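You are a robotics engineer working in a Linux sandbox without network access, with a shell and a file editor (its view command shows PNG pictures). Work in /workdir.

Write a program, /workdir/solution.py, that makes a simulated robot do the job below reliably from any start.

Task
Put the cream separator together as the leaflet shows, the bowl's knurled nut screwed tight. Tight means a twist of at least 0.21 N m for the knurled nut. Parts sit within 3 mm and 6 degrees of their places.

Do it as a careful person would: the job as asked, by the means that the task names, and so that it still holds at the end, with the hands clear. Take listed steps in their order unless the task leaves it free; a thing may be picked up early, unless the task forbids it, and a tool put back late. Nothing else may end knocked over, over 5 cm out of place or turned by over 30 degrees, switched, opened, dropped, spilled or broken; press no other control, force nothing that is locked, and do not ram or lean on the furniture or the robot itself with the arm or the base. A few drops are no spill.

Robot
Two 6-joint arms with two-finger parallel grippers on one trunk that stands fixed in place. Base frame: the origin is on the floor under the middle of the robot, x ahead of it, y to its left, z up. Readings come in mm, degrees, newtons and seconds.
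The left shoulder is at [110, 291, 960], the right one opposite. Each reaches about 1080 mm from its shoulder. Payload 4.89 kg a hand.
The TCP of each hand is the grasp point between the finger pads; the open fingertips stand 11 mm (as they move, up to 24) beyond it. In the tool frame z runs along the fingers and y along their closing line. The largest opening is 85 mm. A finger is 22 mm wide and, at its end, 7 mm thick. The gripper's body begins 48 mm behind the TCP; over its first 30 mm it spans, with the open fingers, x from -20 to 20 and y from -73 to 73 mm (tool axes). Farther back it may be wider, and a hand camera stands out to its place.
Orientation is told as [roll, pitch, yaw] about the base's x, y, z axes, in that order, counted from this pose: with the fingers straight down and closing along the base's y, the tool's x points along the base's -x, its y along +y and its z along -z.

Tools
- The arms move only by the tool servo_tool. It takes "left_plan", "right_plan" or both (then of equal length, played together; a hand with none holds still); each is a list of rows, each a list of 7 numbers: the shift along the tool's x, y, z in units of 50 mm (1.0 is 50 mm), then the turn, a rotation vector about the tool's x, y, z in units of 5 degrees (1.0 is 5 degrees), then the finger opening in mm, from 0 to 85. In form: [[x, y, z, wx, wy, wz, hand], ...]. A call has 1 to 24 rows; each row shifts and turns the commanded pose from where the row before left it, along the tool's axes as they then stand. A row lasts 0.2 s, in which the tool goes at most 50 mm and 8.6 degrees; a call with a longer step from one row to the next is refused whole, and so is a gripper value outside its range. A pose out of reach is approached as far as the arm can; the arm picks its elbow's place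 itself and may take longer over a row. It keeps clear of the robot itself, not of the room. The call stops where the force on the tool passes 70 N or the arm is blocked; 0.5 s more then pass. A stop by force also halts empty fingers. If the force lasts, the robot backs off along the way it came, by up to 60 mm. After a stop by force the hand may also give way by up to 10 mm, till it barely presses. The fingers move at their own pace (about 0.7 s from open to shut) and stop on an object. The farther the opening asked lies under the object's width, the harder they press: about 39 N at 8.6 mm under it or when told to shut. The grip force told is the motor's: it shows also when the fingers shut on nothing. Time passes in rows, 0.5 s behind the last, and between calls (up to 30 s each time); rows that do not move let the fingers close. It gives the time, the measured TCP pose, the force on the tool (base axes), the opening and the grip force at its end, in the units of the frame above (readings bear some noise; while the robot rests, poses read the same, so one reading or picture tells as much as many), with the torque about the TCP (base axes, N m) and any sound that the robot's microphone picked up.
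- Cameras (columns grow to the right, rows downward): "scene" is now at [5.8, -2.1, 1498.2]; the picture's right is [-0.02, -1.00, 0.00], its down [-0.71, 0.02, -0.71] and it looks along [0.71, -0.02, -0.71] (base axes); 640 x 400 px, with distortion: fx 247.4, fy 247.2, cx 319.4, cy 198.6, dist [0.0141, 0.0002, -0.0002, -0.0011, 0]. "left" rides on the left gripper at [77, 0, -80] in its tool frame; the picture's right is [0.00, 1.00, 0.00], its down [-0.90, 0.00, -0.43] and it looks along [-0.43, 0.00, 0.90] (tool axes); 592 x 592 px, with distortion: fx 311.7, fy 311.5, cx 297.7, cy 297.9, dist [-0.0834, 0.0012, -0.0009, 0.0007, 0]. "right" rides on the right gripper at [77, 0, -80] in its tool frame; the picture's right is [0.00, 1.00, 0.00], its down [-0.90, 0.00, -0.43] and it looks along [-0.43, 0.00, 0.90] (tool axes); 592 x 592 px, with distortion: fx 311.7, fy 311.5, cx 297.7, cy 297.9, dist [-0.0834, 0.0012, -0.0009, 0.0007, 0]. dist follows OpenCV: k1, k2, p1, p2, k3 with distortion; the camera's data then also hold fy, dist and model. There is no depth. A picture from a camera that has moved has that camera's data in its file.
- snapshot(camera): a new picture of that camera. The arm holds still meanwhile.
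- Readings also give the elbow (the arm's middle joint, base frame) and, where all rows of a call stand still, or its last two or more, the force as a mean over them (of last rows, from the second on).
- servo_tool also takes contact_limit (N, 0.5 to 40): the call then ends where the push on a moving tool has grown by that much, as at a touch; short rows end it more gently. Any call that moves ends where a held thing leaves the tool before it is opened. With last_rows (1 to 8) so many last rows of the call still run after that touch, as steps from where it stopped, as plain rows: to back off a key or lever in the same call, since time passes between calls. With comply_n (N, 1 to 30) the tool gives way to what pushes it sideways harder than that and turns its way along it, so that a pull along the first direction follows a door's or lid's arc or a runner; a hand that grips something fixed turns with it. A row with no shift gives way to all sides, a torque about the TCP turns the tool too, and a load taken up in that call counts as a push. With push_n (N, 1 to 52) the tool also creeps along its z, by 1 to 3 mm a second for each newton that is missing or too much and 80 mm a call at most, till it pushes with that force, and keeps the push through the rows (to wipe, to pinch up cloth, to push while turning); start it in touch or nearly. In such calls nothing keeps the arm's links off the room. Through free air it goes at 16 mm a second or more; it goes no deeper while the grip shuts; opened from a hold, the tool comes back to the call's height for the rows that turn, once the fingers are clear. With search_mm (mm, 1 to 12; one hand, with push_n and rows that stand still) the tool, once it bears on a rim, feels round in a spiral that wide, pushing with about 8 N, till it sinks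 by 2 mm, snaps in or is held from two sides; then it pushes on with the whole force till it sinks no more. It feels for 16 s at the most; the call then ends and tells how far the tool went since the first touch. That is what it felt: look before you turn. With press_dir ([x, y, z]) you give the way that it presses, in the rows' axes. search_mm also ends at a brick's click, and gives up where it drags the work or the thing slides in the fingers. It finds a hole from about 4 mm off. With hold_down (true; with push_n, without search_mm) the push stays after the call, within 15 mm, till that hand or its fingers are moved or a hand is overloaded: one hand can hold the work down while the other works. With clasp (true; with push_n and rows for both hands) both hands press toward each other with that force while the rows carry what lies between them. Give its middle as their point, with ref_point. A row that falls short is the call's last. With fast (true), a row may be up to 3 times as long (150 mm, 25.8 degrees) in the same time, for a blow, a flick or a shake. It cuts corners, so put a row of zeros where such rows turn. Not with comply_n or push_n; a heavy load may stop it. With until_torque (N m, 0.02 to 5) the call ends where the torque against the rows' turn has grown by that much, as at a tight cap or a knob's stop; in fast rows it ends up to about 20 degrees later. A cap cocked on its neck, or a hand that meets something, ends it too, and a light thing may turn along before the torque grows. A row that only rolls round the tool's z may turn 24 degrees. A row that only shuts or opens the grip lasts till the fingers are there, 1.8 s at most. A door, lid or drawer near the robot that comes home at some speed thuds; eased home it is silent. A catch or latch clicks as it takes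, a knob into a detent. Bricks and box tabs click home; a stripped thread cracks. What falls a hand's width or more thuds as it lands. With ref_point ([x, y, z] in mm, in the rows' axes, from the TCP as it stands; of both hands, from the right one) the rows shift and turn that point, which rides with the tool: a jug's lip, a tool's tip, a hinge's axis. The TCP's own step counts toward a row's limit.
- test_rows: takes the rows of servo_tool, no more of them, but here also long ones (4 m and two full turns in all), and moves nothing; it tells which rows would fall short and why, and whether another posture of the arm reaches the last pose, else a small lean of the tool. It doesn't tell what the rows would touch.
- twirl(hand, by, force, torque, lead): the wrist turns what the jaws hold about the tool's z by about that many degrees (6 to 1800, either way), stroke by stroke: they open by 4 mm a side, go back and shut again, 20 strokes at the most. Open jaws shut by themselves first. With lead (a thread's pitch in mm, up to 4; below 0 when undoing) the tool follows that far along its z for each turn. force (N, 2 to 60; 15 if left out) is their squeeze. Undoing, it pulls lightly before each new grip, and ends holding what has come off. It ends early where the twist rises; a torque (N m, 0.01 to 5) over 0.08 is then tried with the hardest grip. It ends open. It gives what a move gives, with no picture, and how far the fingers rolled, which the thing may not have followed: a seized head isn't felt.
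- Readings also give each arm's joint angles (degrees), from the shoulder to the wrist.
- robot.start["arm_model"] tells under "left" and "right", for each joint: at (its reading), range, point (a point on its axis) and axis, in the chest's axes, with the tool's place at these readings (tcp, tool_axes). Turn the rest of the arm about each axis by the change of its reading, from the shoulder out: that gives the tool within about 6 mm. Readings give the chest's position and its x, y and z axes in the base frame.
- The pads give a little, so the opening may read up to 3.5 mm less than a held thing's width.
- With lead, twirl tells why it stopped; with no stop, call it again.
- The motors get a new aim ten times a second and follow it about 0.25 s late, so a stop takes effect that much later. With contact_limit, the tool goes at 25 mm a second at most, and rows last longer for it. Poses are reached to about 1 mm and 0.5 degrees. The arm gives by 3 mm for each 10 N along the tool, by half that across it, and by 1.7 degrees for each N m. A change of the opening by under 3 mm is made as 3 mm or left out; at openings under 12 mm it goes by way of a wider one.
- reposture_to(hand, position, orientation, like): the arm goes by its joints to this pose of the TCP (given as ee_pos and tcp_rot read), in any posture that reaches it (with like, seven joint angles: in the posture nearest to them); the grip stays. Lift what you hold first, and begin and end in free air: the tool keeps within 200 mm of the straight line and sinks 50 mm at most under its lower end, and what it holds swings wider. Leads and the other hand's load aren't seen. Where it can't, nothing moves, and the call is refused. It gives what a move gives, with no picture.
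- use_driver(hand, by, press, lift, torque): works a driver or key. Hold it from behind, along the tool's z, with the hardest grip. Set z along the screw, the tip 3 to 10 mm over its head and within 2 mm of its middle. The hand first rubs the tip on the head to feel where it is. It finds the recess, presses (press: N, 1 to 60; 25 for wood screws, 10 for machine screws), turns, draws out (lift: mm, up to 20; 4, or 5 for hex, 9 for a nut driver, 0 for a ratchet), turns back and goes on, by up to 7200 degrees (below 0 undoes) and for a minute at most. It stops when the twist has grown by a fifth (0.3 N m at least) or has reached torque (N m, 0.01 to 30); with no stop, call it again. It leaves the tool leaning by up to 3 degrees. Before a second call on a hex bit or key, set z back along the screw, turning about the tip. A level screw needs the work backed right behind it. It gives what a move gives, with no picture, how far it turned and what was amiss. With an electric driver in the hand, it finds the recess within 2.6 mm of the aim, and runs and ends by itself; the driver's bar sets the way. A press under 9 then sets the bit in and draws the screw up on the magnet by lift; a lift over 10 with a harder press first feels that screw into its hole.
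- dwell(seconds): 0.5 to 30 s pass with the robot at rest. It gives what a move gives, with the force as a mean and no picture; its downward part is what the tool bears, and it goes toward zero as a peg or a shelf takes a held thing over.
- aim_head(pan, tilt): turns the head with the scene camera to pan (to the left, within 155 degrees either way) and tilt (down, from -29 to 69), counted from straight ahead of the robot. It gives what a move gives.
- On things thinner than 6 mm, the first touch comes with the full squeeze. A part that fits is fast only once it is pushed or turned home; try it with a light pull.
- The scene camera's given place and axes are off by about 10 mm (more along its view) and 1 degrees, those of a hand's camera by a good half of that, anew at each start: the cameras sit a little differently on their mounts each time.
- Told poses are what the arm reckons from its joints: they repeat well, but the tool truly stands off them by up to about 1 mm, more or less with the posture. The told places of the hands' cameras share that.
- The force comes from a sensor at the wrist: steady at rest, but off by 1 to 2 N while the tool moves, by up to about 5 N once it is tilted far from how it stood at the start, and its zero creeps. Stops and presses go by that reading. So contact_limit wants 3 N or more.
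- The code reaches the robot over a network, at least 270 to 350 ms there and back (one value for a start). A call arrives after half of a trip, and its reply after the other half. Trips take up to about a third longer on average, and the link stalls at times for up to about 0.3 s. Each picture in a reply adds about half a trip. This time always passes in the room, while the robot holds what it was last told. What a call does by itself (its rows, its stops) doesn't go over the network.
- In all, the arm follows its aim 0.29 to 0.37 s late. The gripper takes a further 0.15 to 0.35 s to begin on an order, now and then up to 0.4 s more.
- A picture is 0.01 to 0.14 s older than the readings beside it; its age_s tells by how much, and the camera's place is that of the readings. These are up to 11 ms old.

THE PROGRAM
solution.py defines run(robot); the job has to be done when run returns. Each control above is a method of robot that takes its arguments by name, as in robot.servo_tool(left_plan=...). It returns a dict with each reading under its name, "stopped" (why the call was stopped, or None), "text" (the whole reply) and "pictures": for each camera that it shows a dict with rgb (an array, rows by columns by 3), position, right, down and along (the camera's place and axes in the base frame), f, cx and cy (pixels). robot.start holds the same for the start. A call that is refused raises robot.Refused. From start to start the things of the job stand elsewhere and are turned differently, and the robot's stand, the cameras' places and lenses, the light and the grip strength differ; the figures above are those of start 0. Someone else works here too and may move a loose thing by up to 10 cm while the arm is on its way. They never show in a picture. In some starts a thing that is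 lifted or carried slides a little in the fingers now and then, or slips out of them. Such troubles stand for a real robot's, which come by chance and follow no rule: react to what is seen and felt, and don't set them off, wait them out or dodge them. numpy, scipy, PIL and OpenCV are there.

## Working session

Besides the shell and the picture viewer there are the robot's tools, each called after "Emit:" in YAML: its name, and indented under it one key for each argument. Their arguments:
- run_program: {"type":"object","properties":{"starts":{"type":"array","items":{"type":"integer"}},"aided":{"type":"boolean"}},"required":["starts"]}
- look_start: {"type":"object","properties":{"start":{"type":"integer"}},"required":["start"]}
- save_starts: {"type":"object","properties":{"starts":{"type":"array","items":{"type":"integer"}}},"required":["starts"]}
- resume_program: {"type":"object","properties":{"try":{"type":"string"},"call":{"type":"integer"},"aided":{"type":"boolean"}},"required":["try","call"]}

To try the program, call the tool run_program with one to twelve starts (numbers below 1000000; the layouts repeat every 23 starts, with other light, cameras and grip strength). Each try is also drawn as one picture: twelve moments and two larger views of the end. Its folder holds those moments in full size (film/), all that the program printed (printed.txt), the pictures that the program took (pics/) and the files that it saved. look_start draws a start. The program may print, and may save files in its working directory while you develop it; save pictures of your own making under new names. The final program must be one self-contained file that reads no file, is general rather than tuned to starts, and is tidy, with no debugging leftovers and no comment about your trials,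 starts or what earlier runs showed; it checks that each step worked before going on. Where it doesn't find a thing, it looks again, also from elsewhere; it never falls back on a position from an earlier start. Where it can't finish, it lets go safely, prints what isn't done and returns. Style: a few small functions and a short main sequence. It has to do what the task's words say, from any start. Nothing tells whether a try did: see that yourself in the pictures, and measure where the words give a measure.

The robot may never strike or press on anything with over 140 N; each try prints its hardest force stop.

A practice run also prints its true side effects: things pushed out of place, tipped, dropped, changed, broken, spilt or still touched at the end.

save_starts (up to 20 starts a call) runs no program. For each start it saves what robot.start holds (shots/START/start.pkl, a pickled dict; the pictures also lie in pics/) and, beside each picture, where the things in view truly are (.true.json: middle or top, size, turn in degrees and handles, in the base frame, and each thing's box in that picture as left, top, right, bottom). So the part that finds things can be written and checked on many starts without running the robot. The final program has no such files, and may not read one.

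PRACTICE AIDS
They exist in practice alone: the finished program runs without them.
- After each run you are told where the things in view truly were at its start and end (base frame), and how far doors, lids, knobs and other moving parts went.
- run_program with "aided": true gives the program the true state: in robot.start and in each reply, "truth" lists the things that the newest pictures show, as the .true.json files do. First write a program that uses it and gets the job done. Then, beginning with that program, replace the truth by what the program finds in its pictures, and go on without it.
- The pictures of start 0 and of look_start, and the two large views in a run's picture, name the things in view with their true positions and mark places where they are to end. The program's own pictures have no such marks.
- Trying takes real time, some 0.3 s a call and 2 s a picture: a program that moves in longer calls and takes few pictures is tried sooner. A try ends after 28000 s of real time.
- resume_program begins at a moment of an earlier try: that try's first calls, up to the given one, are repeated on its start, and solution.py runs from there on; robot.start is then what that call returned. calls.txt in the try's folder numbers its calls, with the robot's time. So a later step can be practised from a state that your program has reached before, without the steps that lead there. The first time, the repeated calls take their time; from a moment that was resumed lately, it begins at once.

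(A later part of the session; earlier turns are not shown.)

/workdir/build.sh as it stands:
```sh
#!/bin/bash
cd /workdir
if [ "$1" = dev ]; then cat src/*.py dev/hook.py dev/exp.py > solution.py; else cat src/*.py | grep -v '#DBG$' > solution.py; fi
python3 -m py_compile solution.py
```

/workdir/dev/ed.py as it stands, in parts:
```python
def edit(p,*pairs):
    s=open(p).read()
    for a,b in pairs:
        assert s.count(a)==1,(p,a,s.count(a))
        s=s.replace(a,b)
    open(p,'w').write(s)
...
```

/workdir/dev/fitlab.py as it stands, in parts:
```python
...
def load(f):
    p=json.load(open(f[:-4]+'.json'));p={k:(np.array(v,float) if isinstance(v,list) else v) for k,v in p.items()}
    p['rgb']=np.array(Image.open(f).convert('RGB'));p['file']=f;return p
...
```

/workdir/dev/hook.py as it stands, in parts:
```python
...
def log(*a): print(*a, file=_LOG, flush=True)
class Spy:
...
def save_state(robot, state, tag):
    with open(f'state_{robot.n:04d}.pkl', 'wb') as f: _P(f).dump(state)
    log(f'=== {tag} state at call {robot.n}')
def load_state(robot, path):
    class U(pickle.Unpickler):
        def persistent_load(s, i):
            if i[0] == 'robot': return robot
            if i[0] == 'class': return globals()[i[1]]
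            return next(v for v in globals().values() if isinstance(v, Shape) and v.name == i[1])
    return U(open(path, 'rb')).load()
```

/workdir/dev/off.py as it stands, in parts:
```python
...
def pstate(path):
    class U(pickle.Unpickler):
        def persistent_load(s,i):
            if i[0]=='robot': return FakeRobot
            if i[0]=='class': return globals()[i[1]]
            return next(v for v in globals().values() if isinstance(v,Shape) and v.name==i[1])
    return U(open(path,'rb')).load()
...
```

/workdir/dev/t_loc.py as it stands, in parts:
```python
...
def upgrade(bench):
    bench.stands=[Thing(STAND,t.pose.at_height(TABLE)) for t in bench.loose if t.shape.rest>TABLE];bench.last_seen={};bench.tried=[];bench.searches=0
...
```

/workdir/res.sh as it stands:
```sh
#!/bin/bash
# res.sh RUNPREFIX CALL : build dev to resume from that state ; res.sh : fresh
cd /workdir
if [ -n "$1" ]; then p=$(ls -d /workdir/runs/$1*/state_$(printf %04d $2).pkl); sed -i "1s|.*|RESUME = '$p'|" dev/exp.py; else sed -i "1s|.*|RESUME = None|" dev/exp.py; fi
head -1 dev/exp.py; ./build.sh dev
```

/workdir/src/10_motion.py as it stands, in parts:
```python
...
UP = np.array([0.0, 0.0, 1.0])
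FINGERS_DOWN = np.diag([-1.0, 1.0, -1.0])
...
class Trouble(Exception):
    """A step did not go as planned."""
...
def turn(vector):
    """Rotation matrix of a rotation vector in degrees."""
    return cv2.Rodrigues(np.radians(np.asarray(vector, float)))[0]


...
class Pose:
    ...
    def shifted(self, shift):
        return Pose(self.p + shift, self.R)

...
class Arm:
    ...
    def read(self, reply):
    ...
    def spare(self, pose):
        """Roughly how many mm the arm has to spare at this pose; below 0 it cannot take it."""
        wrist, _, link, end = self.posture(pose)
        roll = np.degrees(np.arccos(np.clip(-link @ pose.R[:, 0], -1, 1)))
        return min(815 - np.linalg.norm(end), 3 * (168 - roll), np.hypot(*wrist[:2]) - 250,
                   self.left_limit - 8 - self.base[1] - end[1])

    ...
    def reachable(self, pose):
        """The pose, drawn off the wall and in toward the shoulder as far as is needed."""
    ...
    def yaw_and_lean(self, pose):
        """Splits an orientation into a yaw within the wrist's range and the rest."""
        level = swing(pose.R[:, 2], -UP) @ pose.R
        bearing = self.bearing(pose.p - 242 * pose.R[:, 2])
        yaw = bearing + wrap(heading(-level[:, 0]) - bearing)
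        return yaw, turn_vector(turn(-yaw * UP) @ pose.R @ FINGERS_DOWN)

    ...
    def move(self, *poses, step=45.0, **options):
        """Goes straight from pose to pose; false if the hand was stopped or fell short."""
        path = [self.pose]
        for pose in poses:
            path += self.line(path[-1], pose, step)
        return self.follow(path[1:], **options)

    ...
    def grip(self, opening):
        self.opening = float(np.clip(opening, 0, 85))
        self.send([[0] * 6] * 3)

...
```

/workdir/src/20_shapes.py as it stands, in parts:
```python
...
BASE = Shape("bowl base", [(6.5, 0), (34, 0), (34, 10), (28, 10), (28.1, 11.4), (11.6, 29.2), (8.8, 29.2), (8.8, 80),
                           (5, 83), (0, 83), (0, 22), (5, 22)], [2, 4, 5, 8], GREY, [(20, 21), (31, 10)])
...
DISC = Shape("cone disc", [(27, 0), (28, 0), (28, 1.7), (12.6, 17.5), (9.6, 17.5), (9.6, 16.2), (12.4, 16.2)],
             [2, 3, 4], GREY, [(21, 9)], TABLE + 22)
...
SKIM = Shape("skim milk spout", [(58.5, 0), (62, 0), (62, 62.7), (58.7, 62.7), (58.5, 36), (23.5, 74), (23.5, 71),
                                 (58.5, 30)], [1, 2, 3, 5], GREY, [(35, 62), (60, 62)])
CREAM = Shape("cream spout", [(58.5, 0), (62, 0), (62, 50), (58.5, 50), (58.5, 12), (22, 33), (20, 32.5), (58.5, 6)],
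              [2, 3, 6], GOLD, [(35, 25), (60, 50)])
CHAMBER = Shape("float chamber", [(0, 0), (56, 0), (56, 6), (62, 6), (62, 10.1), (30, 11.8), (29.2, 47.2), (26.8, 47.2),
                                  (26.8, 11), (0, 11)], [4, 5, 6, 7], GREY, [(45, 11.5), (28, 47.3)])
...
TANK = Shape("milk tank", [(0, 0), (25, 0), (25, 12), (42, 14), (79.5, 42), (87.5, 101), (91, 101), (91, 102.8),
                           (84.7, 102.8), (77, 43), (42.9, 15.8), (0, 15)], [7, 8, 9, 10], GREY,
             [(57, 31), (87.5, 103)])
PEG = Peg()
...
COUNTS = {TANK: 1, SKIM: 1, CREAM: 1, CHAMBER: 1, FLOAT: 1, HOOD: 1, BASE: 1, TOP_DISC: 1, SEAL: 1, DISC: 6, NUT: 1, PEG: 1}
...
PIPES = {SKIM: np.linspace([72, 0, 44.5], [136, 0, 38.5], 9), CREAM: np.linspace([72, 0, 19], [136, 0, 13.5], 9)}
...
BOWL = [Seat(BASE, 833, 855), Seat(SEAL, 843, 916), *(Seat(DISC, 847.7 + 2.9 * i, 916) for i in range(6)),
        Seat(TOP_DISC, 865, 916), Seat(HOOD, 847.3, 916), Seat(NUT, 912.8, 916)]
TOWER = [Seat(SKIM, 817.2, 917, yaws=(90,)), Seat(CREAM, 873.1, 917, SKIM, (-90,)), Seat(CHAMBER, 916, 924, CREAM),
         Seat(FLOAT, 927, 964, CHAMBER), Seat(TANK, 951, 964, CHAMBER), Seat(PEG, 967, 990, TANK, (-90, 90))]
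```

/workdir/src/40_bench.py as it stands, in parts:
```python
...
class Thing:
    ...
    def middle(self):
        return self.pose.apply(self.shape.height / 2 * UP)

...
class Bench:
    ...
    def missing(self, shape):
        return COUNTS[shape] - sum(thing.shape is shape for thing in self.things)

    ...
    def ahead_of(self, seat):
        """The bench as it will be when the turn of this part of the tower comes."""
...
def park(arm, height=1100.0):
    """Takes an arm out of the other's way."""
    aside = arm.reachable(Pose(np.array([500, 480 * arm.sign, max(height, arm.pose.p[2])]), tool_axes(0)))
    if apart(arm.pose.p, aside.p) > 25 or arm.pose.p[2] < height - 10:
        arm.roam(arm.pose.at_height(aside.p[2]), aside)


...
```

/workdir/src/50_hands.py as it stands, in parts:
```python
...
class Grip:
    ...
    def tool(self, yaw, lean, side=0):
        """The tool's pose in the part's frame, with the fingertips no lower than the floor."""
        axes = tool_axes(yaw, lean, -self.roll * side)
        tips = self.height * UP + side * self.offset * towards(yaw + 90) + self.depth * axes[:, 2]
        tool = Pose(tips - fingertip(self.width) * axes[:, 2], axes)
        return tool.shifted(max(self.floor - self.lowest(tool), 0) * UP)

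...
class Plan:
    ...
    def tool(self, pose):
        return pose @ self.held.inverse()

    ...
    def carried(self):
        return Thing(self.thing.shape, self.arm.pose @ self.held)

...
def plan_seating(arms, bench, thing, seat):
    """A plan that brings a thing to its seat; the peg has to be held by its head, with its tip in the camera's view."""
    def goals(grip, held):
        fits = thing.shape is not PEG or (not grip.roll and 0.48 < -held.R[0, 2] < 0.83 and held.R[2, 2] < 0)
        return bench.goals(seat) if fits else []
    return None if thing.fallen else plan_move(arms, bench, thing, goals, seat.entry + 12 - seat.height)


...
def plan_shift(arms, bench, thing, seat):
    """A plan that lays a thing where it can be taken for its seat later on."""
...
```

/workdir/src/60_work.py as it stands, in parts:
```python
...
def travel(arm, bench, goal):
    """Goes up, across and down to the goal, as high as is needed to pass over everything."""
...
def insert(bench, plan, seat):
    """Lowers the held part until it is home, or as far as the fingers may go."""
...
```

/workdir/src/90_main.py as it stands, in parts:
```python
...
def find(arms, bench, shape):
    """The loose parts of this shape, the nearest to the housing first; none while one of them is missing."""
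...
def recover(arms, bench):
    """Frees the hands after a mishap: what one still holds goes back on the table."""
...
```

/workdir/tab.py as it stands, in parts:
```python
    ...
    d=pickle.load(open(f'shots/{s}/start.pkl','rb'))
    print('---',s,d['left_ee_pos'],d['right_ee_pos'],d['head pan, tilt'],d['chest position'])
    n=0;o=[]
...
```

```bash
cd /workdir && cat dev/exp.py dev/hook.py dev/dry.py dev/t_loc.py dev/off.py dev/show.py dev/ed.py; ls runs | tail -30; du -sh runs; df -h . | tail -1
```

```text
RESUME = None
SURVEY_ONLY = False
_run, _survey, _persist = run, survey, persist
_count = [0, 0]
def survey(arms):
    robot = arms[0].robot
    if RESUME:
        robot.n = int(RESUME[-8:-4]); state = load_state(robot, RESUME); arms[:] = state[0]; bench = state[1]
        _count[1] = state[2] if len(state) > 2 else len(bench.stack) - 1 + 6 * (len(bench.stack) > 12)
        for arm in arms: arm.read(robot.start)
        return bench
    bench = _survey(arms)
    log([a.mount for a in arms], bench.facing)
    log([(t.shape.name, t.pose.p[:2].round(1).tolist()) for t in bench.loose])
    save_state(robot, (arms, bench, 0), 'survey')
    if SURVEY_ONLY: raise Trouble(f'survey {len(bench.loose)} {bench.facing:.1f}')
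    return bench
def persist(step, arms, bench, *details):
    _count[0] += 1
    if _count[0] <= _count[1]: return
    n = arms[0].robot.n
    _persist(step, arms, bench, *details)
    if arms[0].robot.n > n: save_state(arms[0].robot, (arms, bench, _count[0]), step.__name__ + ' ' + ' '.join(d.shape.name for d in details))
def run(robot):
    try: _run(Spy(robot))
    except Exception as e: log(traceback.format_exc()); print('CRASH', repr(e))


import pickle, io, json, os, sys, time, traceback
np.set_printoptions(precision=2, suppress=True, linewidth=200)
_LOG = open('log.txt', 'a')
def log(*a): print(*a, file=_LOG, flush=True)
class Spy:
    def __init__(s, robot, n=0): s.r = robot; s.start = robot.start; s.Refused = robot.Refused; s.n = n; s.last = dict(robot.start); s.meta = {}
    def __getattr__(s, name):
        def call(**kw):
            r = getattr(s.r, name)(**kw); s.n += 1
            side = kw.get('hand') or kw.get('camera') or ('left' if 'left_plan' in kw else 'right')
            if name == 'snapshot':
                p = r['pictures'][side]
                if side != 'scene':
                    pickle.dump((side, {k: v for k, v in p.items() if k != 'rgb'}, cv2.imencode('.png', p['rgb'])[1], {k: v for k, v in s.last.items() if k != 'pictures'}), open(f'v{s.n:04d}.pkl', 'wb'))
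                log(f'  #{s.n} snap {side}')
            elif side + '_ee_pos' in r:
                s.last.update(r); o = {k: v for k, v in kw.items() if 'plan' not in k}
                extra = [l[:230] for l in r['text'].split('\n') if not l.startswith(('left', 'right', 'time', 'chest', 'head')) and not (r['stopped'] and r['stopped'][:30] in l)]
                log(f"  #{s.n} {name[:5]} {side[0]} t{r['time']} {r[side+'_ee_pos']} {r[side+'_tcp_rot']} F{r[side+'_force']} M{r[side+'_moment']} w{r[side+'_grip_width']} g{r[side+'_gripper_force']}", o or '', (r['stopped'] or '')[:110], extra or '')
                if 'truth' in r: s.truth = r['truth']
            if 'truth' in r and name == 'snapshot': s.truth = r['truth']
            return r
        return call
class _P(pickle.Pickler):
    def persistent_id(s, o):
        if isinstance(o, Spy): return ('robot',)
        if isinstance(o, Shape): return ('shape', o.name)
        if isinstance(o, type) and globals().get(o.__name__) is o and o.__module__ == Pose.__module__: return ('class', o.__name__)
def save_state(robot, state, tag):
    with open(f'state_{robot.n:04d}.pkl', 'wb') as f: _P(f).dump(state)
    log(f'=== {tag} state at call {robot.n}')
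def load_state(robot, path):
    class U(pickle.Unpickler):
        def persistent_load(s, i):
            if i[0] == 'robot': return robot
            if i[0] == 'class': return globals()[i[1]]
            return next(v for v in globals().values() if isinstance(v, Shape) and v.name == i[1])
    return U(open(path, 'rb')).load()
from off import *
def desc(plan):
    a=plan.arm;y0,l0=a.yaw_and_lean(plan.tool(plan.thing.pose));y1,l1=a.yaw_and_lean(plan.tool(plan.goal))
    return f"{plan.thing.shape.name.split()[-2 if plan.thing.shape in PIPES else -1]}:{a.side[0]} y{y0:.0f} l{-l0[1]:.0f} c{plan.cost:.0f}"
def dry(arms,bench):
    out=[]
    def shift(thing,seat):
        t=time.time();plan=plan_shift(arms,bench,thing,seat)
        out.append('SHIFT '+(desc(plan)+f' to {Thing(thing.shape,plan.goal).middle[:2].round()}' if plan else thing.shape.name+' IMPOSSIBLE')+f' {time.time()-t:.0f}s')
        if plan: thing.pose=plan.goal
    for seat in BOWL+TOWER:
        if seat is TOWER[0]:
            for s in TOWER[1:]:
                th=find(arms,bench,s.shape)[0]
                if not plan_seating(arms,bench.ahead_of(s),th,s): shift(th,s)
        for k in range(2):
            things=find(arms,bench,seat.shape)
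            plan=next(filter(None,(plan_seating(arms,bench,t,seat) for t in things)),None)
            if plan: break
            shift(things[0],seat)
        if plan and (plan.cost>8 or seat.shape is PEG): out.append(desc(plan))
        bench.loose.remove(plan.thing if plan else things[0]);bench.stack.append(Thing(seat.shape,plan.goal if plan else bench.goals(seat)[0]))
    return out
if __name__=='__main__':
  for d in sys.argv[1:]:
    f=sorted(glob.glob(f'/workdir/runs/{d}/state_*.pkl'))[0];arms,bench=pstate(f)
    T=truth(int(d.split('start')[1]));err=[(round(min(np.linalg.norm((t.middle-c)[:2]) for c in T[t.shape.name]),1),t.shape.name) for t in bench.loose if t.shape is not NUT]
    print(d,len(bench.loose),[(float(e),n) for e,n in err if e>2.5],' | '.join(dry(arms,bench)),flush=True)
from off import *
def upgrade(bench):
    bench.stands=[Thing(STAND,t.pose.at_height(TABLE)) for t in bench.loose if t.shape.rest>TABLE];bench.last_seen={};bench.tried=[];bench.searches=0
def ov(v,shape,pose,sc=3):
    im=cv2.resize(v.rgb,None,fx=sc,fy=sc,interpolation=cv2.INTER_CUBIC);im=(255*(im/255)**.7).astype(np.uint8)
    P,_=shape.outline(pose.inverse().apply(v.eye.p));U=v.project(pose.apply(P));P=P[visible(v,shape,pose,P)]
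    for u in v.project(pose.apply(P)): cv2.circle(im,tuple(int(x) for x in((u+.5)*sc-.5).round()),1,(0,255,255),-1)
    a=np.clip(U.min(0)-14,0,560).astype(int)*sc;b=np.clip(U.max(0)+14,30,592).astype(int)*sc
    return im[a[1]:b[1],a[0]:b[0]][::-1,::-1]
if __name__=='__main__':
  ims=[]
  for run,si,lo,hi,shape,near in(('021_start19',0,51,62,BASE,(711,222)),('021_start6',-1,176,187,DISC,(743,12))):
    S=sorted(glob.glob(f'../runs/{run}/state_*'));arms,b0,_=pstate(S[0]);upgrade(b0);arms,bench,_=pstate(S[si]);upgrade(bench);bench.stands=b0.stands
    bench.loose=[t for t in bench.loose if t.shape is not shape]
    V=pviews(run,arms,lo,hi);t=time.time();places=bench.strays(V,shape,np.array(near));print(places[:3],time.time()-t)
    V=[v for v in V if v.shows(places[0])];t=time.time()
    s=locate(V,ALL_ROUND[shape],places[0],bench.things);th=Thing(shape,s.pose);print(len(V),th.middle,th.tilt,s.match,s.colour,s.share,time.time()-t)
    ims+=[ov(v,ALL_ROUND[shape],s.pose,4) for v in V]
  sheet(ims)
import sys,glob,json,re,time,pickle,os
import numpy as np
from PIL import Image
np.set_printoptions(precision=2,suppress=True,linewidth=200)
for f in sorted(glob.glob('/workdir/src/*.py')): exec(compile(open(f).read(),f,'exec'))
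class FakeRobot:
    start={s+k:v for s in('left','right') for k,v in{'_tcp_rot':[0,0,0],'_ee_pos':[500,0,1000],'_force':[0,0,0],'_moment':[0,0,0],'_grip_width':85}.items()}
NOM=Pose(CAMERA_IN_TOOL,np.array([[0,1,0],[-.9026,0,-.4305],[-.4305,0,.9026]]).T)
def loadpic(f):
    p=json.load(open(f[:-4]+'.json'));p['rgb']=np.array(Image.open(f).convert('RGB'));return p
def mkview(f,arm,width=85):
    p=loadpic(f);arm.pose=Pose(np.array(p['position']),np.array([p[k] for k in('right','down','along')]).T)@NOM.inverse();arm.width=width
    v=View(p,arm);v.file=f;v.rgb=p['rgb'];return v
def files(run,side): return sorted([f for f in glob.glob(f'/workdir/runs/{run}/pics/*_{side}.png') if '/000_' not in f],key=lambda f:int(f.split('/')[-1].split('_')[0]))
def truth(s):
    T={}
    for t in json.load(open(f'/workdir/shots/{s%23}/pics/000_scene.true.json'))['things']:
        c=np.array(t['centre']);a=t['yaw']
        if 'spout' in t['name']: c=c-40*towards(a+(180 if 'skim' in t['name'] else 0))
        T.setdefault(t['name'],[]).append(c)
    return T
def overlay(v,items,sc=2,pad=14):
    im=cv2.resize(v.rgb,None,fx=sc,fy=sc,interpolation=cv2.INTER_CUBIC);im=(255*(im/255)**.7).astype(np.uint8);U=[]
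    for sh,pose in items:
        P=sh.points[visible(v,sh,pose,sh.points)];uv=v.project(pose.apply(P));U.append(v.project(pose.apply(sh.points)))
        for u in uv: cv2.circle(im,tuple(int(x) for x in((u+.5)*sc-.5).round()),1,(0,255,255),-1)
    U=np.vstack(U);a=np.clip(U.min(0)-pad,0,560).astype(int)*sc;b=np.clip(U.max(0)+pad,30,592).astype(int)*sc
    return im[a[1]:b[1],a[0]:b[0]][::-1,::-1]
def sheet(ims,out='/workdir/pics/m.png',W=1600):
    x=y=h=0;S=np.zeros((5000,W,3),np.uint8);w=0
    for im in ims:
        im=im[:,:W]
        if x+im.shape[1]>W: x=0;y+=h;h=0
        S[y:y+im.shape[0],x:x+im.shape[1]]=im;x+=im.shape[1];h=max(h,im.shape[0]);w=max(w,x)
    Image.fromarray(S[:y+h,:w]).save(out)
def views007(st,side):
    offs=np.array([[float(x) for x in m.split()] for m in re.findall(r'\[([^\]]*)\]',open(f'/workdir/runs/007_start{st}/printed.txt').read().strip().split('\n')[2])])
    arm=Arm(FakeRobot,side);V=[mkview(f,arm) for f in files(f'007_start{st}',side)[:7]]
    for v,o in zip(V,offs[:7] if side=='left' else offs[8:]): d=v.tool.R@(CAMERA_IN_TOOL-o);v.told=v.told.shifted(d);v.tool=v.tool.shifted(d)
    return arm,V
def pview(f,arm):
    side,meta,png,last=pickle.load(open(f,'rb'));meta=dict(meta);meta['rgb']=cv2.imdecode(png,1);arm.read(last)
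    v=View(meta,arm);v.rgb=meta['rgb'];v.file=f;return v
def pstate(path):
    class U(pickle.Unpickler):
        def persistent_load(s,i):
            if i[0]=='robot': return FakeRobot
            if i[0]=='class': return globals()[i[1]]
            return next(v for v in globals().values() if isinstance(v,Shape) and v.name==i[1])
    return U(open(path,'rb')).load()
def pviews(run,arms,lo=0,hi=9999):
    out=[]
    for f in sorted(glob.glob(f'/workdir/runs/{run}/v*.pkl')):
        if lo<=int(f[-8:-4])<=hi:
            side=pickle.load(open(f,'rb'))[0];out.append(pview(f,arms[side=='right']))
    return out
def log(*a): print(*a)
import sys,pickle,cv2,numpy as np,glob
from PIL import Image
# show.py run n1 n2 ... [crop=x0,y0,x1,y1] [sc=]
run=glob.glob(f'/workdir/runs/{sys.argv[1]}*')[0];crop=(0,0,592,592);sc=1;ims=[]
for a in sys.argv[2:]:
    if a.startswith('crop='): crop=tuple(map(int,a[5:].split(',')));continue
    if a.startswith('sc='): sc=float(a[3:]);continue
    im=cv2.imdecode(pickle.load(open(f'{run}/v{int(a):04d}.pkl','rb'))[2],1)[::-1,::-1]
    im=im[crop[1]:crop[3],crop[0]:crop[2]];im=cv2.resize(im,None,fx=sc,fy=sc,interpolation=cv2.INTER_CUBIC if sc>1 else cv2.INTER_AREA)
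    im=np.ascontiguousarray((255*(im/255)**.7).astype(np.uint8));cv2.putText(im,a,(4,14),0,.5,(255,255,0),1);ims.append(im)
x=y=h=w=0;S=np.zeros((4000,1500,3),np.uint8)
for im in ims:
    if x+im.shape[1]>1500: x=0;y+=h;h=0
    S[y:y+im.shape[0],x:x+im.shape[1]]=im;x+=im.shape[1];h=max(h,im.shape[0]);w=max(w,x)
Image.fromarray(S[:y+h,:w]).save('/workdir/pics/m.png')
def edit(p,*pairs):
    s=open(p).read()
    for a,b in pairs:
        assert s.count(a)==1,(p,a,s.count(a))
        s=s.replace(a,b)
    open(p,'w').write(s)
def between(p,a,b):
    s=open(p).read();i=s.index(a);return s[i:s.index(b,i)] if b else s[i:]
010_start0
011_start0
012_start0
013_start0
014_start0
015_start0
016_start0
017_start0
018_start0
019_start0
020_start10
020_start12
020_start15
020_start18
020_start19
020_start3
020_start4
020_start8
021_start1
021_start10
021_start12
021_start15
021_start18
021_start19
021_start2
021_start3
021_start5
021_start6
021_start7
021_start8
2.3G	runs
/dev/vda        252G  3.8G   78G   5% /
```

```bash
cd /workdir && cat > dev/lint.py <<'EOF'
import ast,sys,builtins,symtable,glob,re
src=''.join(l for f in sorted(glob.glob('/workdir/src/*.py')) for l in open(f) if not l.rstrip().endswith('#DBG'))
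top=symtable.symtable(src,'s','exec');G={s.get_name() for s in top.get_symbols() if s.is_assigned() or s.is_imported() or s.is_namespace()}
used=set()
def walk(t):
    for s in t.get_symbols():
        if s.is_referenced() and (s.is_global() or t is top):
            used.add(s.get_name())
            if s.get_name() not in G and not hasattr(builtins,s.get_name()): print('undefined',s.get_name(),'in',t.get_name())
        if t.get_type()=='function' and s.is_local() and not s.is_referenced() and not s.get_name().startswith(('_','.')) and s.get_name()!='self':
            if not any(s.get_name() in [x.get_name() for x in c.get_symbols()] for c in alld(t)): print('unused',s.get_name(),'in',t.get_name())
    for c in t.get_children(): walk(c)
def alld(t): return [x for c in t.get_children() for x in [c]+alld(c)]
walk(top);print('unused globals',G-used)
tree=ast.parse(src);defs={n.name for c in ast.walk(tree) if isinstance(c,ast.ClassDef) for n in c.body if isinstance(n,ast.FunctionDef)}
attrs={n.attr for n in ast.walk(tree) if isinstance(n,ast.Attribute) and isinstance(n.ctx,ast.Load)}
st={n.attr for n in ast.walk(tree) if isinstance(n,ast.Attribute) and isinstance(n.ctx,ast.Store)}
print('unused methods',{d for d in defs-attrs if not d.startswith('__')},'unused attrs',st-attrs)
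print('long',[i+1 for i,l in enumerate(src.split('\n')) if len(l)>120],'lines',src.count('\n'))
print('big',[(n.name,n.end_lineno-n.lineno) for n in ast.walk(tree) if isinstance(n,ast.FunctionDef) and n.end_lineno-n.lineno>22])
EOF
python3 dev/lint.py
cat > dev/dry.py <<'EOF'
from off import *
from t_loc import upgrade
def desc(plan):
    a=plan.arm;y0,l0=a.yaw_and_lean(plan.tool(plan.thing.pose));y1,l1=a.yaw_and_lean(plan.tool(plan.goal))
    return f"{plan.thing.shape.name.split()[-2 if plan.thing.shape in PIPES else -1]}:{a.side[0]} y{y0:.0f} l{-l0[1]:.0f} c{plan.cost:.0f}"
class Kin:
    """fake robot: plain kinematics, checks row limits"""
    Refused=RuntimeError
    def __init__(s,arms): s.arms={a.side:a for a in arms};s.rows=0;s.worst=99;s.top=0
    def servo_tool(s,**kw):
        side='left' if 'left_plan' in kw else 'right';a=s.arms[side];p=a.pose;plan=kw[side+'_plan'];assert 1<=len(plan)<=24
        for r in plan:
            assert np.linalg.norm(r[:3])<=1.0001 and np.linalg.norm(r[3:6])*5<=8.6,r
            p=p@Pose(np.array(r[:3])*50,turn(np.array(r[3:6])*5));s.rows+=1;s.worst=min(s.worst,a.spare(p));s.top=max(s.top,p.p[2])
        e=Rotation.from_matrix(p.R@FINGERS_DOWN).as_euler('xyz',degrees=True)
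        return {side+'_tcp_rot':e,side+'_ee_pos':p.p,side+'_force':[0,0,0],side+'_moment':[0,0,0],side+'_grip_width':plan[-1][6],'stopped':None}
def sim(arms,bench,plan,up):
    arm=plan.arm;park(arms[arm is arms[0]]);travel(arm,bench,arm.reachable(plan.tool(plan.thing.pose).shifted(50*UP)))
    arm.move(plan.tool(plan.thing.pose));arm.hold=plan;bench.loose.remove(plan.thing);arm.move(arm.pose.shifted(30*UP))
    travel(arm,bench,plan.tool(plan.goal).shifted(up*UP));arm.move(plan.tool(plan.goal));arm.hold=None;arm.move(arm.pose.shifted(up*UP))
def dry(arms,bench):
    out=[];K=Kin(arms)
    for a in arms: a.robot=K
    def shift(thing,seat):
        t=time.time();plan=plan_shift(arms,bench,thing,seat)
        out.append('SHIFT '+(desc(plan)+f' to {Thing(thing.shape,plan.goal).middle[:2].round()}' if plan else thing.shape.name+' IMPOSSIBLE')+f' {time.time()-t:.0f}s')
        if plan: sim(arms,bench,plan,30);bench.loose.append(Thing(thing.shape,plan.goal))
    for seat in BOWL+TOWER:
        if seat is TOWER[0]:
            for s in TOWER[1:]:
                th=find(arms,bench,s.shape)[0]
                if not plan_seating(arms,bench.ahead_of(s),th,s): shift(th,s)
        for k in range(2):
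            things=find(arms,bench,seat.shape);t=time.time()
            plan=plan_seating(arms,bench,things[0],seat)
            if time.time()-t>4: out.append(f'{seat.shape.name} {time.time()-t:.0f}s')
            if plan: break
            shift(things[0],seat)
        if plan and (plan.cost>15 or seat.shape is PEG): out.append(desc(plan))
        K.worst=99
        if plan: sim(arms,bench,plan,seat.entry-seat.height+10)
        else: bench.loose.remove(things[0])
        if K.worst<0: out.append(f'{seat.shape.name} spare {K.worst:.0f}')
        bench.stack.append(Thing(seat.shape,plan.goal if plan else bench.goals(seat)[0]))
    return out+[f'rows {K.rows} top {K.top:.0f}']
if __name__=='__main__':
  for d in sys.argv[1:]:
    f=sorted(glob.glob(f'/workdir/runs/{d}/state_*.pkl'))[0];arms,bench=pstate(f)[:2]
    if not hasattr(bench,'stands'): upgrade(bench)
    print(d,len(bench.loose),' | '.join(dry(arms,bench)),flush=True)
EOF
cd dev && time python3 dry.py 021_start{1,7,18,19}
```

```text
unused eye in outline
unused eye in hides
unused depths in hides
unused end in outline
unused margin in covered
unused across in edges
unused shape in fit
unused screens in fit
unused change in errors
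unused inside in search_peg
unused outside in search_peg
unused share in search_peg
unused cells in left_end
unused colour in seen_as
unused cells in seen_as
unused places in on_stand
unused but in screens
unused near in screens
unused labels in strays
unused view in sight_housing
unused centre in sight_housing
unused span in sight_housing
unused arm in overview
unused shift in overview
unused height in overview
unused s in view_housing
unused side in hull
unused arms in plan_move
unused lift in plan_move
unused lowered in ways_down
unused grip in lambda
unused held in lambda
unused grip in lambda
unused bench in travel
unused arms in true_pipes
unused built in true_pipes
unused foot in hold_bowl
unused globals {'run', 'AllRound'}
unused methods set() unused attrs {'force', 'moment'}
long [323, 352, 584, 1441] lines 1722
big [('pick', 25), ('true_pipe', 23), ('screw_nut', 26)]Traceback (most recent call last):
  File "/workdir/dev/dry.py", line 50, in <module>
    print(d,len(bench.loose),' | '.join(dry(arms,bench)),flush=True)
                                        ~~~^^^^^^^^^^^^
  File "/workdir/dev/dry.py", line 31, in dry
    th=find(arms,bench,s.shape)[0]
       ~~~~^^^^^^^^^^^^^^^^^^^^
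  File "/workdir/src/90_main.py", line 67, in find
    look_again(arms, bench, shape)
    ~~~~~~~~~~^^^^^^^^^^^^^^^^^^^^
  File "/workdir/src/90_main.py", line 53, in look_again
    views += overview(arm, 60 * np.sin(2.4 * bench.searches + 0.5), height)
             ~~~~~~~~^^^^^^^^^^^^^^^^^^^^^^^^^^^^^^^^^^^^^^^^^^^^^^^^^^^^^^
  File "/workdir/src/40_bench.py", line 298, in overview
    return [view_from(arm, Pose(np.array([x + shift, y * arm.sign + shift, height]), tool_axes(0, lean)))
            ~~~~~~~~~^^^^^^^^^^^^^^^^^^^^^^^^^^^^^^^^^^^^^^^^^^^^^^^^^^^^^^^^^^^^^^^^^^^^^^^^^^^^^^^^^^^^
  File "/workdir/src/40_bench.py", line 293, in view_from
    return arm.look()
           ~~~~~~~~^^
  File "/workdir/src/10_motion.py", line 219, in look
    return View(self.robot.snapshot(camera=self.side)["pictures"][self.side], self)
                ^^^^^^^^^^^^^^^^^^^
AttributeError: 'Kin' object has no attribute 'snapshot'

real	0m4.298s
user	0m3.372s
sys	0m0.265s
```

```bash
cd /workdir && sed -i "/t.get_type()=='function'/,+1d" dev/lint.py && cd dev && cat > /tmp/a.py <<'EOF'
import sys;sys.path.insert(0,'/workdir/dev')
from off import *
from t_loc import upgrade
for d in sorted(glob.glob('/workdir/runs/021_*')):
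    f=sorted(glob.glob(f'{d}/state_*.pkl'))[0];arms,bench=pstate(f)[:2];upgrade(bench)
    print(d[-8:],[s.name for s in COUNTS if bench.missing(s)])
EOF
python3 /tmp/a.py; grep -E "stock|survey" ../runs/021_start1/log.txt | head -40
```

```text
1_start1 ['tap peg']
  stock milk tank [ 869.14 -351.05  791.4 ] 0.91
  stock skim milk spout [ 694.5  -115.23  777.  ] 0.96
  stock cream spout [ 952.2  -112.08  765.  ] 0.75
  stock float chamber [ 634.87 -320.54  763.6 ] 0.8
  stock float [1016.11   17.84  756.  ] 0.69
  stock float [1010.23   10.83  756.  ] 0.51
  stock bowl hood [817.07 623.52 768.5 ] 0.91
  stock bowl hood [1195.87  300.5   768.5 ] 0.32
  stock necked top disc [805.05 273.61 778.5 ] 0.76
  stock rubber seal [809.34 357.1  766.  ] 0.91
  stock cone disc [720.7  275.53 770.75] 0.84
  stock cone disc [635.54 279.15 770.75] 0.82
  stock cone disc [723.75 360.04 770.75] 0.82
  stock cone disc [641.5  448.34 770.75] 0.75
  stock cone disc [639.69 362.98 770.75] 0.74
  stock cone disc [726.96 446.36 770.75] 0.7
  stock cone disc [698.39 613.3  770.75] 0.38
  stock knurled nut [959.14  98.51 746.2 ] 0.97
  stock knurled nut [952.91  94.94 746.2 ] 0.39
  stock tap peg [637.35 525.36 746.68] 0.44
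  stock tap peg [655.81 518.93 746.68] 0.42
  stock bowl base [701.95 619.39 781.5 ] 0.65
  stock tap peg [654.96 519.31 746.68] 0.44
=== survey state at call 35
  stock milk tank [ 869.72 -351.55  791.4 ] 0.91
  stock skim milk spout [ 694.52 -115.79  777.  ] 0.96
  stock cream spout [ 950.77 -113.04  765.  ] 0.83
  stock float chamber [ 635.11 -322.17  763.6 ] 0.86
  stock float [1014.18   15.91  756.  ] 0.66
  stock float [1010.98   24.37  756.  ] 0.31
  stock tap peg [655.11 518.47 746.68] 0.46Traceback (most recent call last):
  File "/tmp/a.py", line 5, in <module>
    f=sorted(glob.glob(f'{d}/state_*.pkl'))[0];arms,bench=pstate(f)[:2];upgrade(bench)
      ~~~~~~~~~~~~~~~~~~~~~~~~~~~~~~~~~~~~~^^^
IndexError: list index out of range
```

```bash
cd /workdir/dev && time python3 dry.py 021_start{2,3,5,6,7,8,12,15,18,19} 2>&1 | tail -20
```

```text
021_start2 17 base:l y60 l18 c22 | seal:l y-10 l-0 c16 | hood:l y60 l18 c22 | peg:l y174 l-35 c26 | rows 988 top 1194
021_start3 17 base:l y80 l12 c18 | seal:l y-10 l0 c17 | nut:r y50 l18 c25 | SHIFT peg:l y115 l-0 c19 to [810. 440.] 4s | cream:r y40 l30 c37 | float:l y-20 l18 c18 | peg:l y180 l-35 c42 | rows 1132 top 1194
021_start5 17 seal:l y-10 l-0 c16 | SHIFT peg:l y45 l0 c20 to [810. 440.] 9s | peg:l y180 l-35 c42 | rows 1093 top 1194
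021_start6 17 seal:l y-10 l-0 c16 | SHIFT peg:l y-74 l0 c5 to [670. 440.] 3s | peg:l y0 l-35 c14 | rows 1089 top 1194
021_start7 17 seal:l y0 l-0 c17 | SHIFT peg:l y99 l-15 c29 to [850. 520.] 3s | peg:l y180 l-35 c25 | rows 1040 top 1194
021_start8 17 seal:l y-10 l-0 c17 | hood:l y90 l18 c25 | SHIFT peg:l y110 l10 c13 to [843. 385.] 5s | peg:l y-150 l-35 c24 | rows 1027 top 1194
021_start12 17 base:l y70 l24 c29 | seal:l y-10 l0 c18 | disc:l y-20 l12 c15 | float:l y-30 l30 c45 | peg:l y-157 l-35 c38 | rows 1057 top 1194
021_start15 17 seal:l y-10 l0 c17 | SHIFT peg:l y-22 l-10 c46 to [ 800. -230.] 4s | float:r y40 l18 c19 | peg:r y-90 l-35 c21 | rows 961 top 1194
021_start18 17 seal:l y-10 l-0 c16 | hood:l y80 l18 c23 | peg:l y-105 l-35 c20 | rows 978 top 1194
021_start19 17 seal:l y-10 l0 c16 | SHIFT peg:l y56 l10 c9 to [677. 465.] 3s | peg:l y-30 l-35 c16 | rows 1076 top 1194
real	1m27.133s
user	1m25.747s
sys	0m0.133s
```

```bash
cd /workdir && python3 -c "
import json
d=json.load(open('shots/0/pics/000_scene.true.json'));print(d.keys());[print(t) for t in d['things'][:5]];print([t['name'] for t in d['things']])"; grep -B3 -A3 MISHAP runs/021_start{6,19}/log.txt | cut -c1-260 | head -40; ls runs/021_start6 | grep -v pkl; grep -c MISHAP runs/021_*/log.txt
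```

```text
dict_keys(['time_s', 'things'])
{'name': 'bowl base', 'centre': [655.0, 524.0, 781.0], 'size': [68.0, 68.0, 83.0], 'yaw': -161.0, 'tilt': 0, 'foot_top_z': [740.0, 823.0], 'box': [174, 204, 193, 226]}
{'name': 'rubber seal', 'centre': [825.0, 268.0, 766.0], 'size': [68.0, 68.0, 4.0], 'yaw': -90.0, 'tilt': 0, 'foot_top_z': [764.0, 768.0], 'box': [247, 180, 263, 191]}
{'name': 'cone disc', 'centre': [655.0, 183.0, 771.0], 'size': [56.0, 56.0, 18.0], 'yaw': -90.0, 'tilt': 0, 'foot_top_z': [762.0, 779.0], 'box': [263, 209, 277, 220]}
{'name': 'cone disc', 'centre': [655.0, 268.0, 771.0], 'size': [56.0, 56.0, 18.0], 'yaw': -90.0, 'tilt': 0, 'foot_top_z': [762.0, 779.0], 'box': [241, 209, 256, 220]}
{'name': 'cone disc', 'centre': [654.0, 353.0, 771.0], 'size': [56.0, 56.0, 18.0], 'yaw': -90.0, 'tilt': 0, 'foot_top_z': [762.0, 779.0], 'box': [219, 210, 234, 221]}
['bowl base', 'rubber seal', 'cone disc', 'cone disc', 'cone disc', 'cone disc', 'cone disc', 'cone disc', 'necked top disc', 'bowl hood', 'skim milk spout', 'cream spout', 'float chamber', 'float', 'milk tank', 'tap peg']
runs/021_start6/log.txt-  #95 snap right
runs/021_start6/log.txt-hold cone disc [0.35 0.4  0.  ] [ 0.14 -0.52 -0.  ] 0.81 1.0 0.7
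runs/021_start6/log.txt-  #96 servo r t255.3 [743.8, 12.7, 960.9] [0.0, 0.2, 30.9] F[0.5, 0.7, -0.1] M[-0.12, 0.07, -0.01] w44.0 g0.1  stopped in row 10 (right hand): the held thing left the tool; the commanded pose is now the measured one ['heard: thud']
runs/021_start6/log.txt:MISHAP the hand did not get through
runs/021_start6/log.txt-  #97 servo l t257.2 [499.9, 479.8, 1100.0] [0.0, 0.0, 0.0] F[-0.3, -0.5, -0.1] M[0.08, -0.06, 0.0] w85.2 g0.0   
runs/021_start6/log.txt-  #98 servo r t260.2 [743.7, 12.8, 1020.5] [-0.2, 0.2, 31.0] F[0.4, 0.0, -0.7] M[-0.01, 0.05, -0.01] w44.4 g0.1   
runs/021_start6/log.txt-  #99 servo r t262.8 [743.8, 12.8, 1020.5] [-0.2, 0.2, 31.0] F[0.4, 0.2, -0.6] M[-0.04, 0.06, -0.01] w85.2 g0.0   
--
runs/021_start6/log.txt-  stock necked top disc [855.55 144.36 778.5 ] 0.77
runs/021_start6/log.txt-  stock cone disc [681.19  93.51 770.75] 0.34
runs/021_start6/log.txt-  stock knurled nut [928.78 -43.08 746.2 ] 0.98
runs/021_start6/log.txt:MISHAP the cone disc is not to be found
runs/021_start6/log.txt-  #217 servo l t626.2 [500.8, 480.1, 1122.1] [0.0, 0.3, 0.0] F[-0.5, -0.3, -1.0] M[0.05, -0.07, -0.03] w85.2 g0.1   
runs/021_start6/log.txt-  #218 servo l t628.3 [500.8, 480.1, 1122.0] [0.0, 0.3, 0.0] F[-0.5, -0.1, -1.0] M[0.03, -0.07, -0.02] w85.2 g0.1   
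runs/021_start6/log.txt-  #219 servo r t631.2 [502.2, -481.2, 1119.6] [0.1, -0.1, 0.1] F[1.5, 0.4, -0.5] M[-0.04, 0.2, -0.03] w85.2 g0.1   
--
runs/021_start6/log.txt-  stock knurled nut [928.72 -43.57 746.2 ] 0.98
runs/021_start6/log.txt-  stock knurled nut [922.16 -50.13 746.2 ] 0.36
runs/021_start6/log.txt-  stock tap peg [624.17 333.91 746.68] 0.34
runs/021_start6/log.txt:MISHAP the cone disc is not to be found
runs/021_start6/log.txt-  #263 servo l t806.9 [501.5, 480.9, 1122.5] [0.1, 0.2, -0.1] F[-0.1, -0.3, -0.7] M[0.07, -0.01, -0.03] w85.2 g0.0   
runs/021_start6/log.txt-  #264 servo l t808.9 [501.6, 481.0, 1122.5] [0.1, 0.2, -0.1] F[-0.4, -0.7, -0.9] M[0.13, -0.05, -0.02] w85.2 g0.2   
runs/021_start6/log.txt-  #265 servo r t811.9 [501.5, -480.7, 1121.1] [0.1, -0.1, 0.3] F[1.0, 0.2, -0.7] M[-0.03, 0.13, -0.02] w85.2 g0.1   
--
runs/021_start6/log.txt-  stock knurled nut [922.24 -49.96 746.2 ] 0.3
runs/021_start6/log.txt-  stock tap peg [624.59 333.84 746.68] 0.35
runs/021_start6/log.txt-  stock tap peg [624.21 332.32 753.09] 0.33
runs/021_start6/log.txt:MISHAP the cone disc is not to be found
runs/021_start6/log.txt-  #309 servo l t978.0 [500.5, 480.0, 1120.6] [0.1, -0.1, -0.1] F[-1.1, -0.2, -0.6] M[0.03, -0.16, -0.02] w85.2 g0.1   
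runs/021_start6/log.txt-  #310 servo l t979.9 [500.5, 480.0, 1120.5] [0.1, -0.1, -0.1] F[-1.0, -0.4, -0.4] M[0.06, -0.15, -0.01] w85.2 g0.0   
runs/021_start6/log.txt-  #311 servo r t982.8 [501.7, -480.8, 1120.8] [-0.1, 0.0, 0.3] F[0.3, 0.0, -0.3] M[-0.01, 0.02, -0.02] w85.2 g0.0   
--
runs/021_start6/log.txt-  stock cone disc [680.9   93.07 770.75] 0.35
runs/021_start6/log.txt-  stock knurled nut [928.85 -43.04 746.2 ] 0.97
runs/021_start6/log.txt-  stock knurled nut [922.08 -49.48 746.2 ] 0.31
runs/021_start6/log.txt:MISHAP the cone disc is not to be found
runs/021_start6/log.txt-  #355 servo l t1142.2 [499.2, 479.2, 1120.0] [0.0, -0.2, 0.0] F[-1.2, -0.4, 0.1] M[0.07, -0.19, -0.03] w85.2 g0.1   
runs/021_start6/log.txt-  #356 servo l t1144.2 [499.2, 479.2, 1120.0] [0.0, -0.2, 0.0] F[-1.2, -0.4, -0.2] M[0.08, -0.18, -0.03] w85.2 g0.0   
runs/021_start6/log.txt-  #357 servo r t1147.0 [499.9, -479.4, 1121.5] [-0.1, 0.2, 0.1] F[0.3, -0.2, -0.2] M[0.02, 0.04, -0.03] w85.2 g0.0   
--
calls.txt
film
film.png
log.txt
pics
printed.txt
solution.py
runs/021_start1/log.txt:0
runs/021_start10/log.txt:0
runs/021_start12/log.txt:0
runs/021_start15/log.txt:8
runs/021_start18/log.txt:7
runs/021_start19/log.txt:7
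runs/021_start2/log.txt:3
runs/021_start3/log.txt:2
runs/021_start5/log.txt:1
runs/021_start6/log.txt:8
runs/021_start7/log.txt:2
runs/021_start8/log.txt:0
```

```bash
cd /workdir && cat > dev/exp.py <<'EOF'
RESUME = None
SURVEY_ONLY = False
LAB = True
_run, _survey, _persist, _travel, _leaflet, _find = run, survey, persist, travel, leaflet, find
_count = [0, 0]
_drop = {'due': None}
def survey(arms):
    robot = arms[0].robot
    if RESUME:
        robot.n = int(RESUME[-8:-4]); state = load_state(robot, RESUME); arms[:] = state[0]; bench = state[1]
        _count[1] = state[2]
        for arm in arms: arm.read(robot.start)
        return bench
    bench = _survey(arms)
    log([a.mount for a in arms], bench.facing)
    log([(t.shape.name, t.pose.p[:2].round(1).tolist()) for t in bench.loose])
    save_state(robot, (arms, bench, 0), 'survey')
    if SURVEY_ONLY: raise Trouble(f'survey {len(bench.loose)} {bench.facing:.1f}')
    return bench
def leaflet():
    steps = _leaflet()
    if LAB and _drop['mode'] == 'bowl':
        BOWL[8].height = 853.4
        steps = steps[:4] + steps[8:11]
    if LAB and _drop['mode'] == 'tower':
        steps = steps[12:]
    return steps
def travel(arm, bench, goal):
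    if not (arm.hold and _drop['due']): return _travel(arm, bench, goal)
    share, _drop['due'], whole = _drop['due'], None, arm.follow
    def follow(way, **kw):
        far = np.cumsum([np.linalg.norm(b.p - a.p) for a, b in zip([arm.pose] + way, way)])
        k = max(int(np.searchsorted(far, share * far[-1])), 1); shut = arm.opening
        if k > 2: whole(way[:k - 2])
        arm.opening = arm.hold.grip.width + 24
        whole(way[max(k - 2, 0):k + 1]); log('DROP', arm.hold.thing.shape.name, round(share, 2), arm.hold.carried.middle)
        arm.grip(shut)
        return False
    arm.follow = follow
    try: _travel(arm, bench, goal)
    finally: del arm.follow
def find(arms, bench, shape):
    n = arms[0].robot.n; t0 = time.process_time(); things = _find(arms, bench, shape)
    if arms[0].robot.n > n:
        log('FOUND', shape.name, [(t.middle.round(1).tolist(), round(t.tilt)) for t in things[:2]], 'cpu', round(time.process_time() - t0))
        log('TRUE', [(t['centre'], t['tilt'], t['yaw']) for t in arms[0].robot.seen.get(shape.name, [])])
        save_state(arms[0].robot, (arms, bench, _count[0] - 1), 'found')
    return things
def persist(step, arms, bench, *details):
    _count[0] += 1
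    if _count[0] <= _count[1]: return
    n = arms[0].robot.n
    if LAB and step is install and not RESUME and _drop['mode'] != 'none' and _drop['rng'].random() < _drop['p']: _drop['due'] = _drop['rng'].uniform(0.1, 0.97)
    try: _persist(step, arms, bench, *details)
    except Trouble:
        if not LAB or step is not install or details[0].shape in (BASE, SKIM, CREAM, CHAMBER, TANK): raise
        log('=== FAILED', details[0].shape.name); print('FAILED', details[0].shape.name); recover(arms, bench)
        if details[0].shape is DISC: COUNTS[DISC] -= max(bench.missing(DISC), 0)
    if arms[0].robot.n > n: save_state(arms[0].robot, (arms, bench, _count[0]), step.__name__ + ' ' + ' '.join(d.shape.name for d in details))
def run(robot):
    seed = int(abs(robot.start['left_ee_pos'][0] * 10) + abs(robot.start['right_ee_pos'][1] * 10))
    _drop.update(rng=np.random.default_rng(seed), mode=('bowl', 'tower')[seed % 2], p=0.8)
    if RESUME and LAB: _drop['mode'] = open(os.path.dirname(RESUME) + '/log.txt').readline().split()[1]
    log('MODE', _drop['mode'])
    try: _run(Spy(robot))
    except Exception as e: log(traceback.format_exc()); print('CRASH', repr(e))
EOF
python3 - <<'EOF'
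import sys;sys.path.insert(0,'/workdir/dev')
from ed import *
edit('/workdir/dev/hook.py',("s.meta = {}","s.seen = {}"),
("                if 'truth' in r: s.truth = r['truth']\n",""),
("            if 'truth' in r and name == 'snapshot': s.truth = r['truth']\n",
"""            if r.get('truth') and name == 'snapshot':
                T = r['truth']; T = T['things'] if isinstance(T, dict) else T
                for nm in {t['name'] for t in T}: s.seen[nm] = [t for t in T if t['name'] == nm]
                with open('truth.txt', 'a') as f: print(json.dumps([s.n, [(t['name'], t.get('centre'), t.get('tilt'), t.get('yaw')) for t in T]]), file=f)
"""))
EOF
./res.sh; python3 - <<'EOF'
import pickle
for s in range(23):
    r=pickle.load(open(f'/workdir/shots/{s}/start.pkl','rb'));seed=int(abs(r['left_ee_pos'][0]*10)+abs(r['right_ee_pos'][1]*10));print(s,('bowl','tower')[seed%2],end='; ')
EOF
```

```text
RESUME = None
0 bowl; 1 tower; 2 tower; 3 tower; 4 bowl; 5 tower; 6 tower; 7 bowl; 8 tower; 9 tower; 10 tower; 11 bowl; 12 tower; 13 tower; 14 tower; 15 bowl; 16 tower; 17 bowl; 18 tower; 19 tower; 20 bowl; 21 tower; 22 tower; 
```

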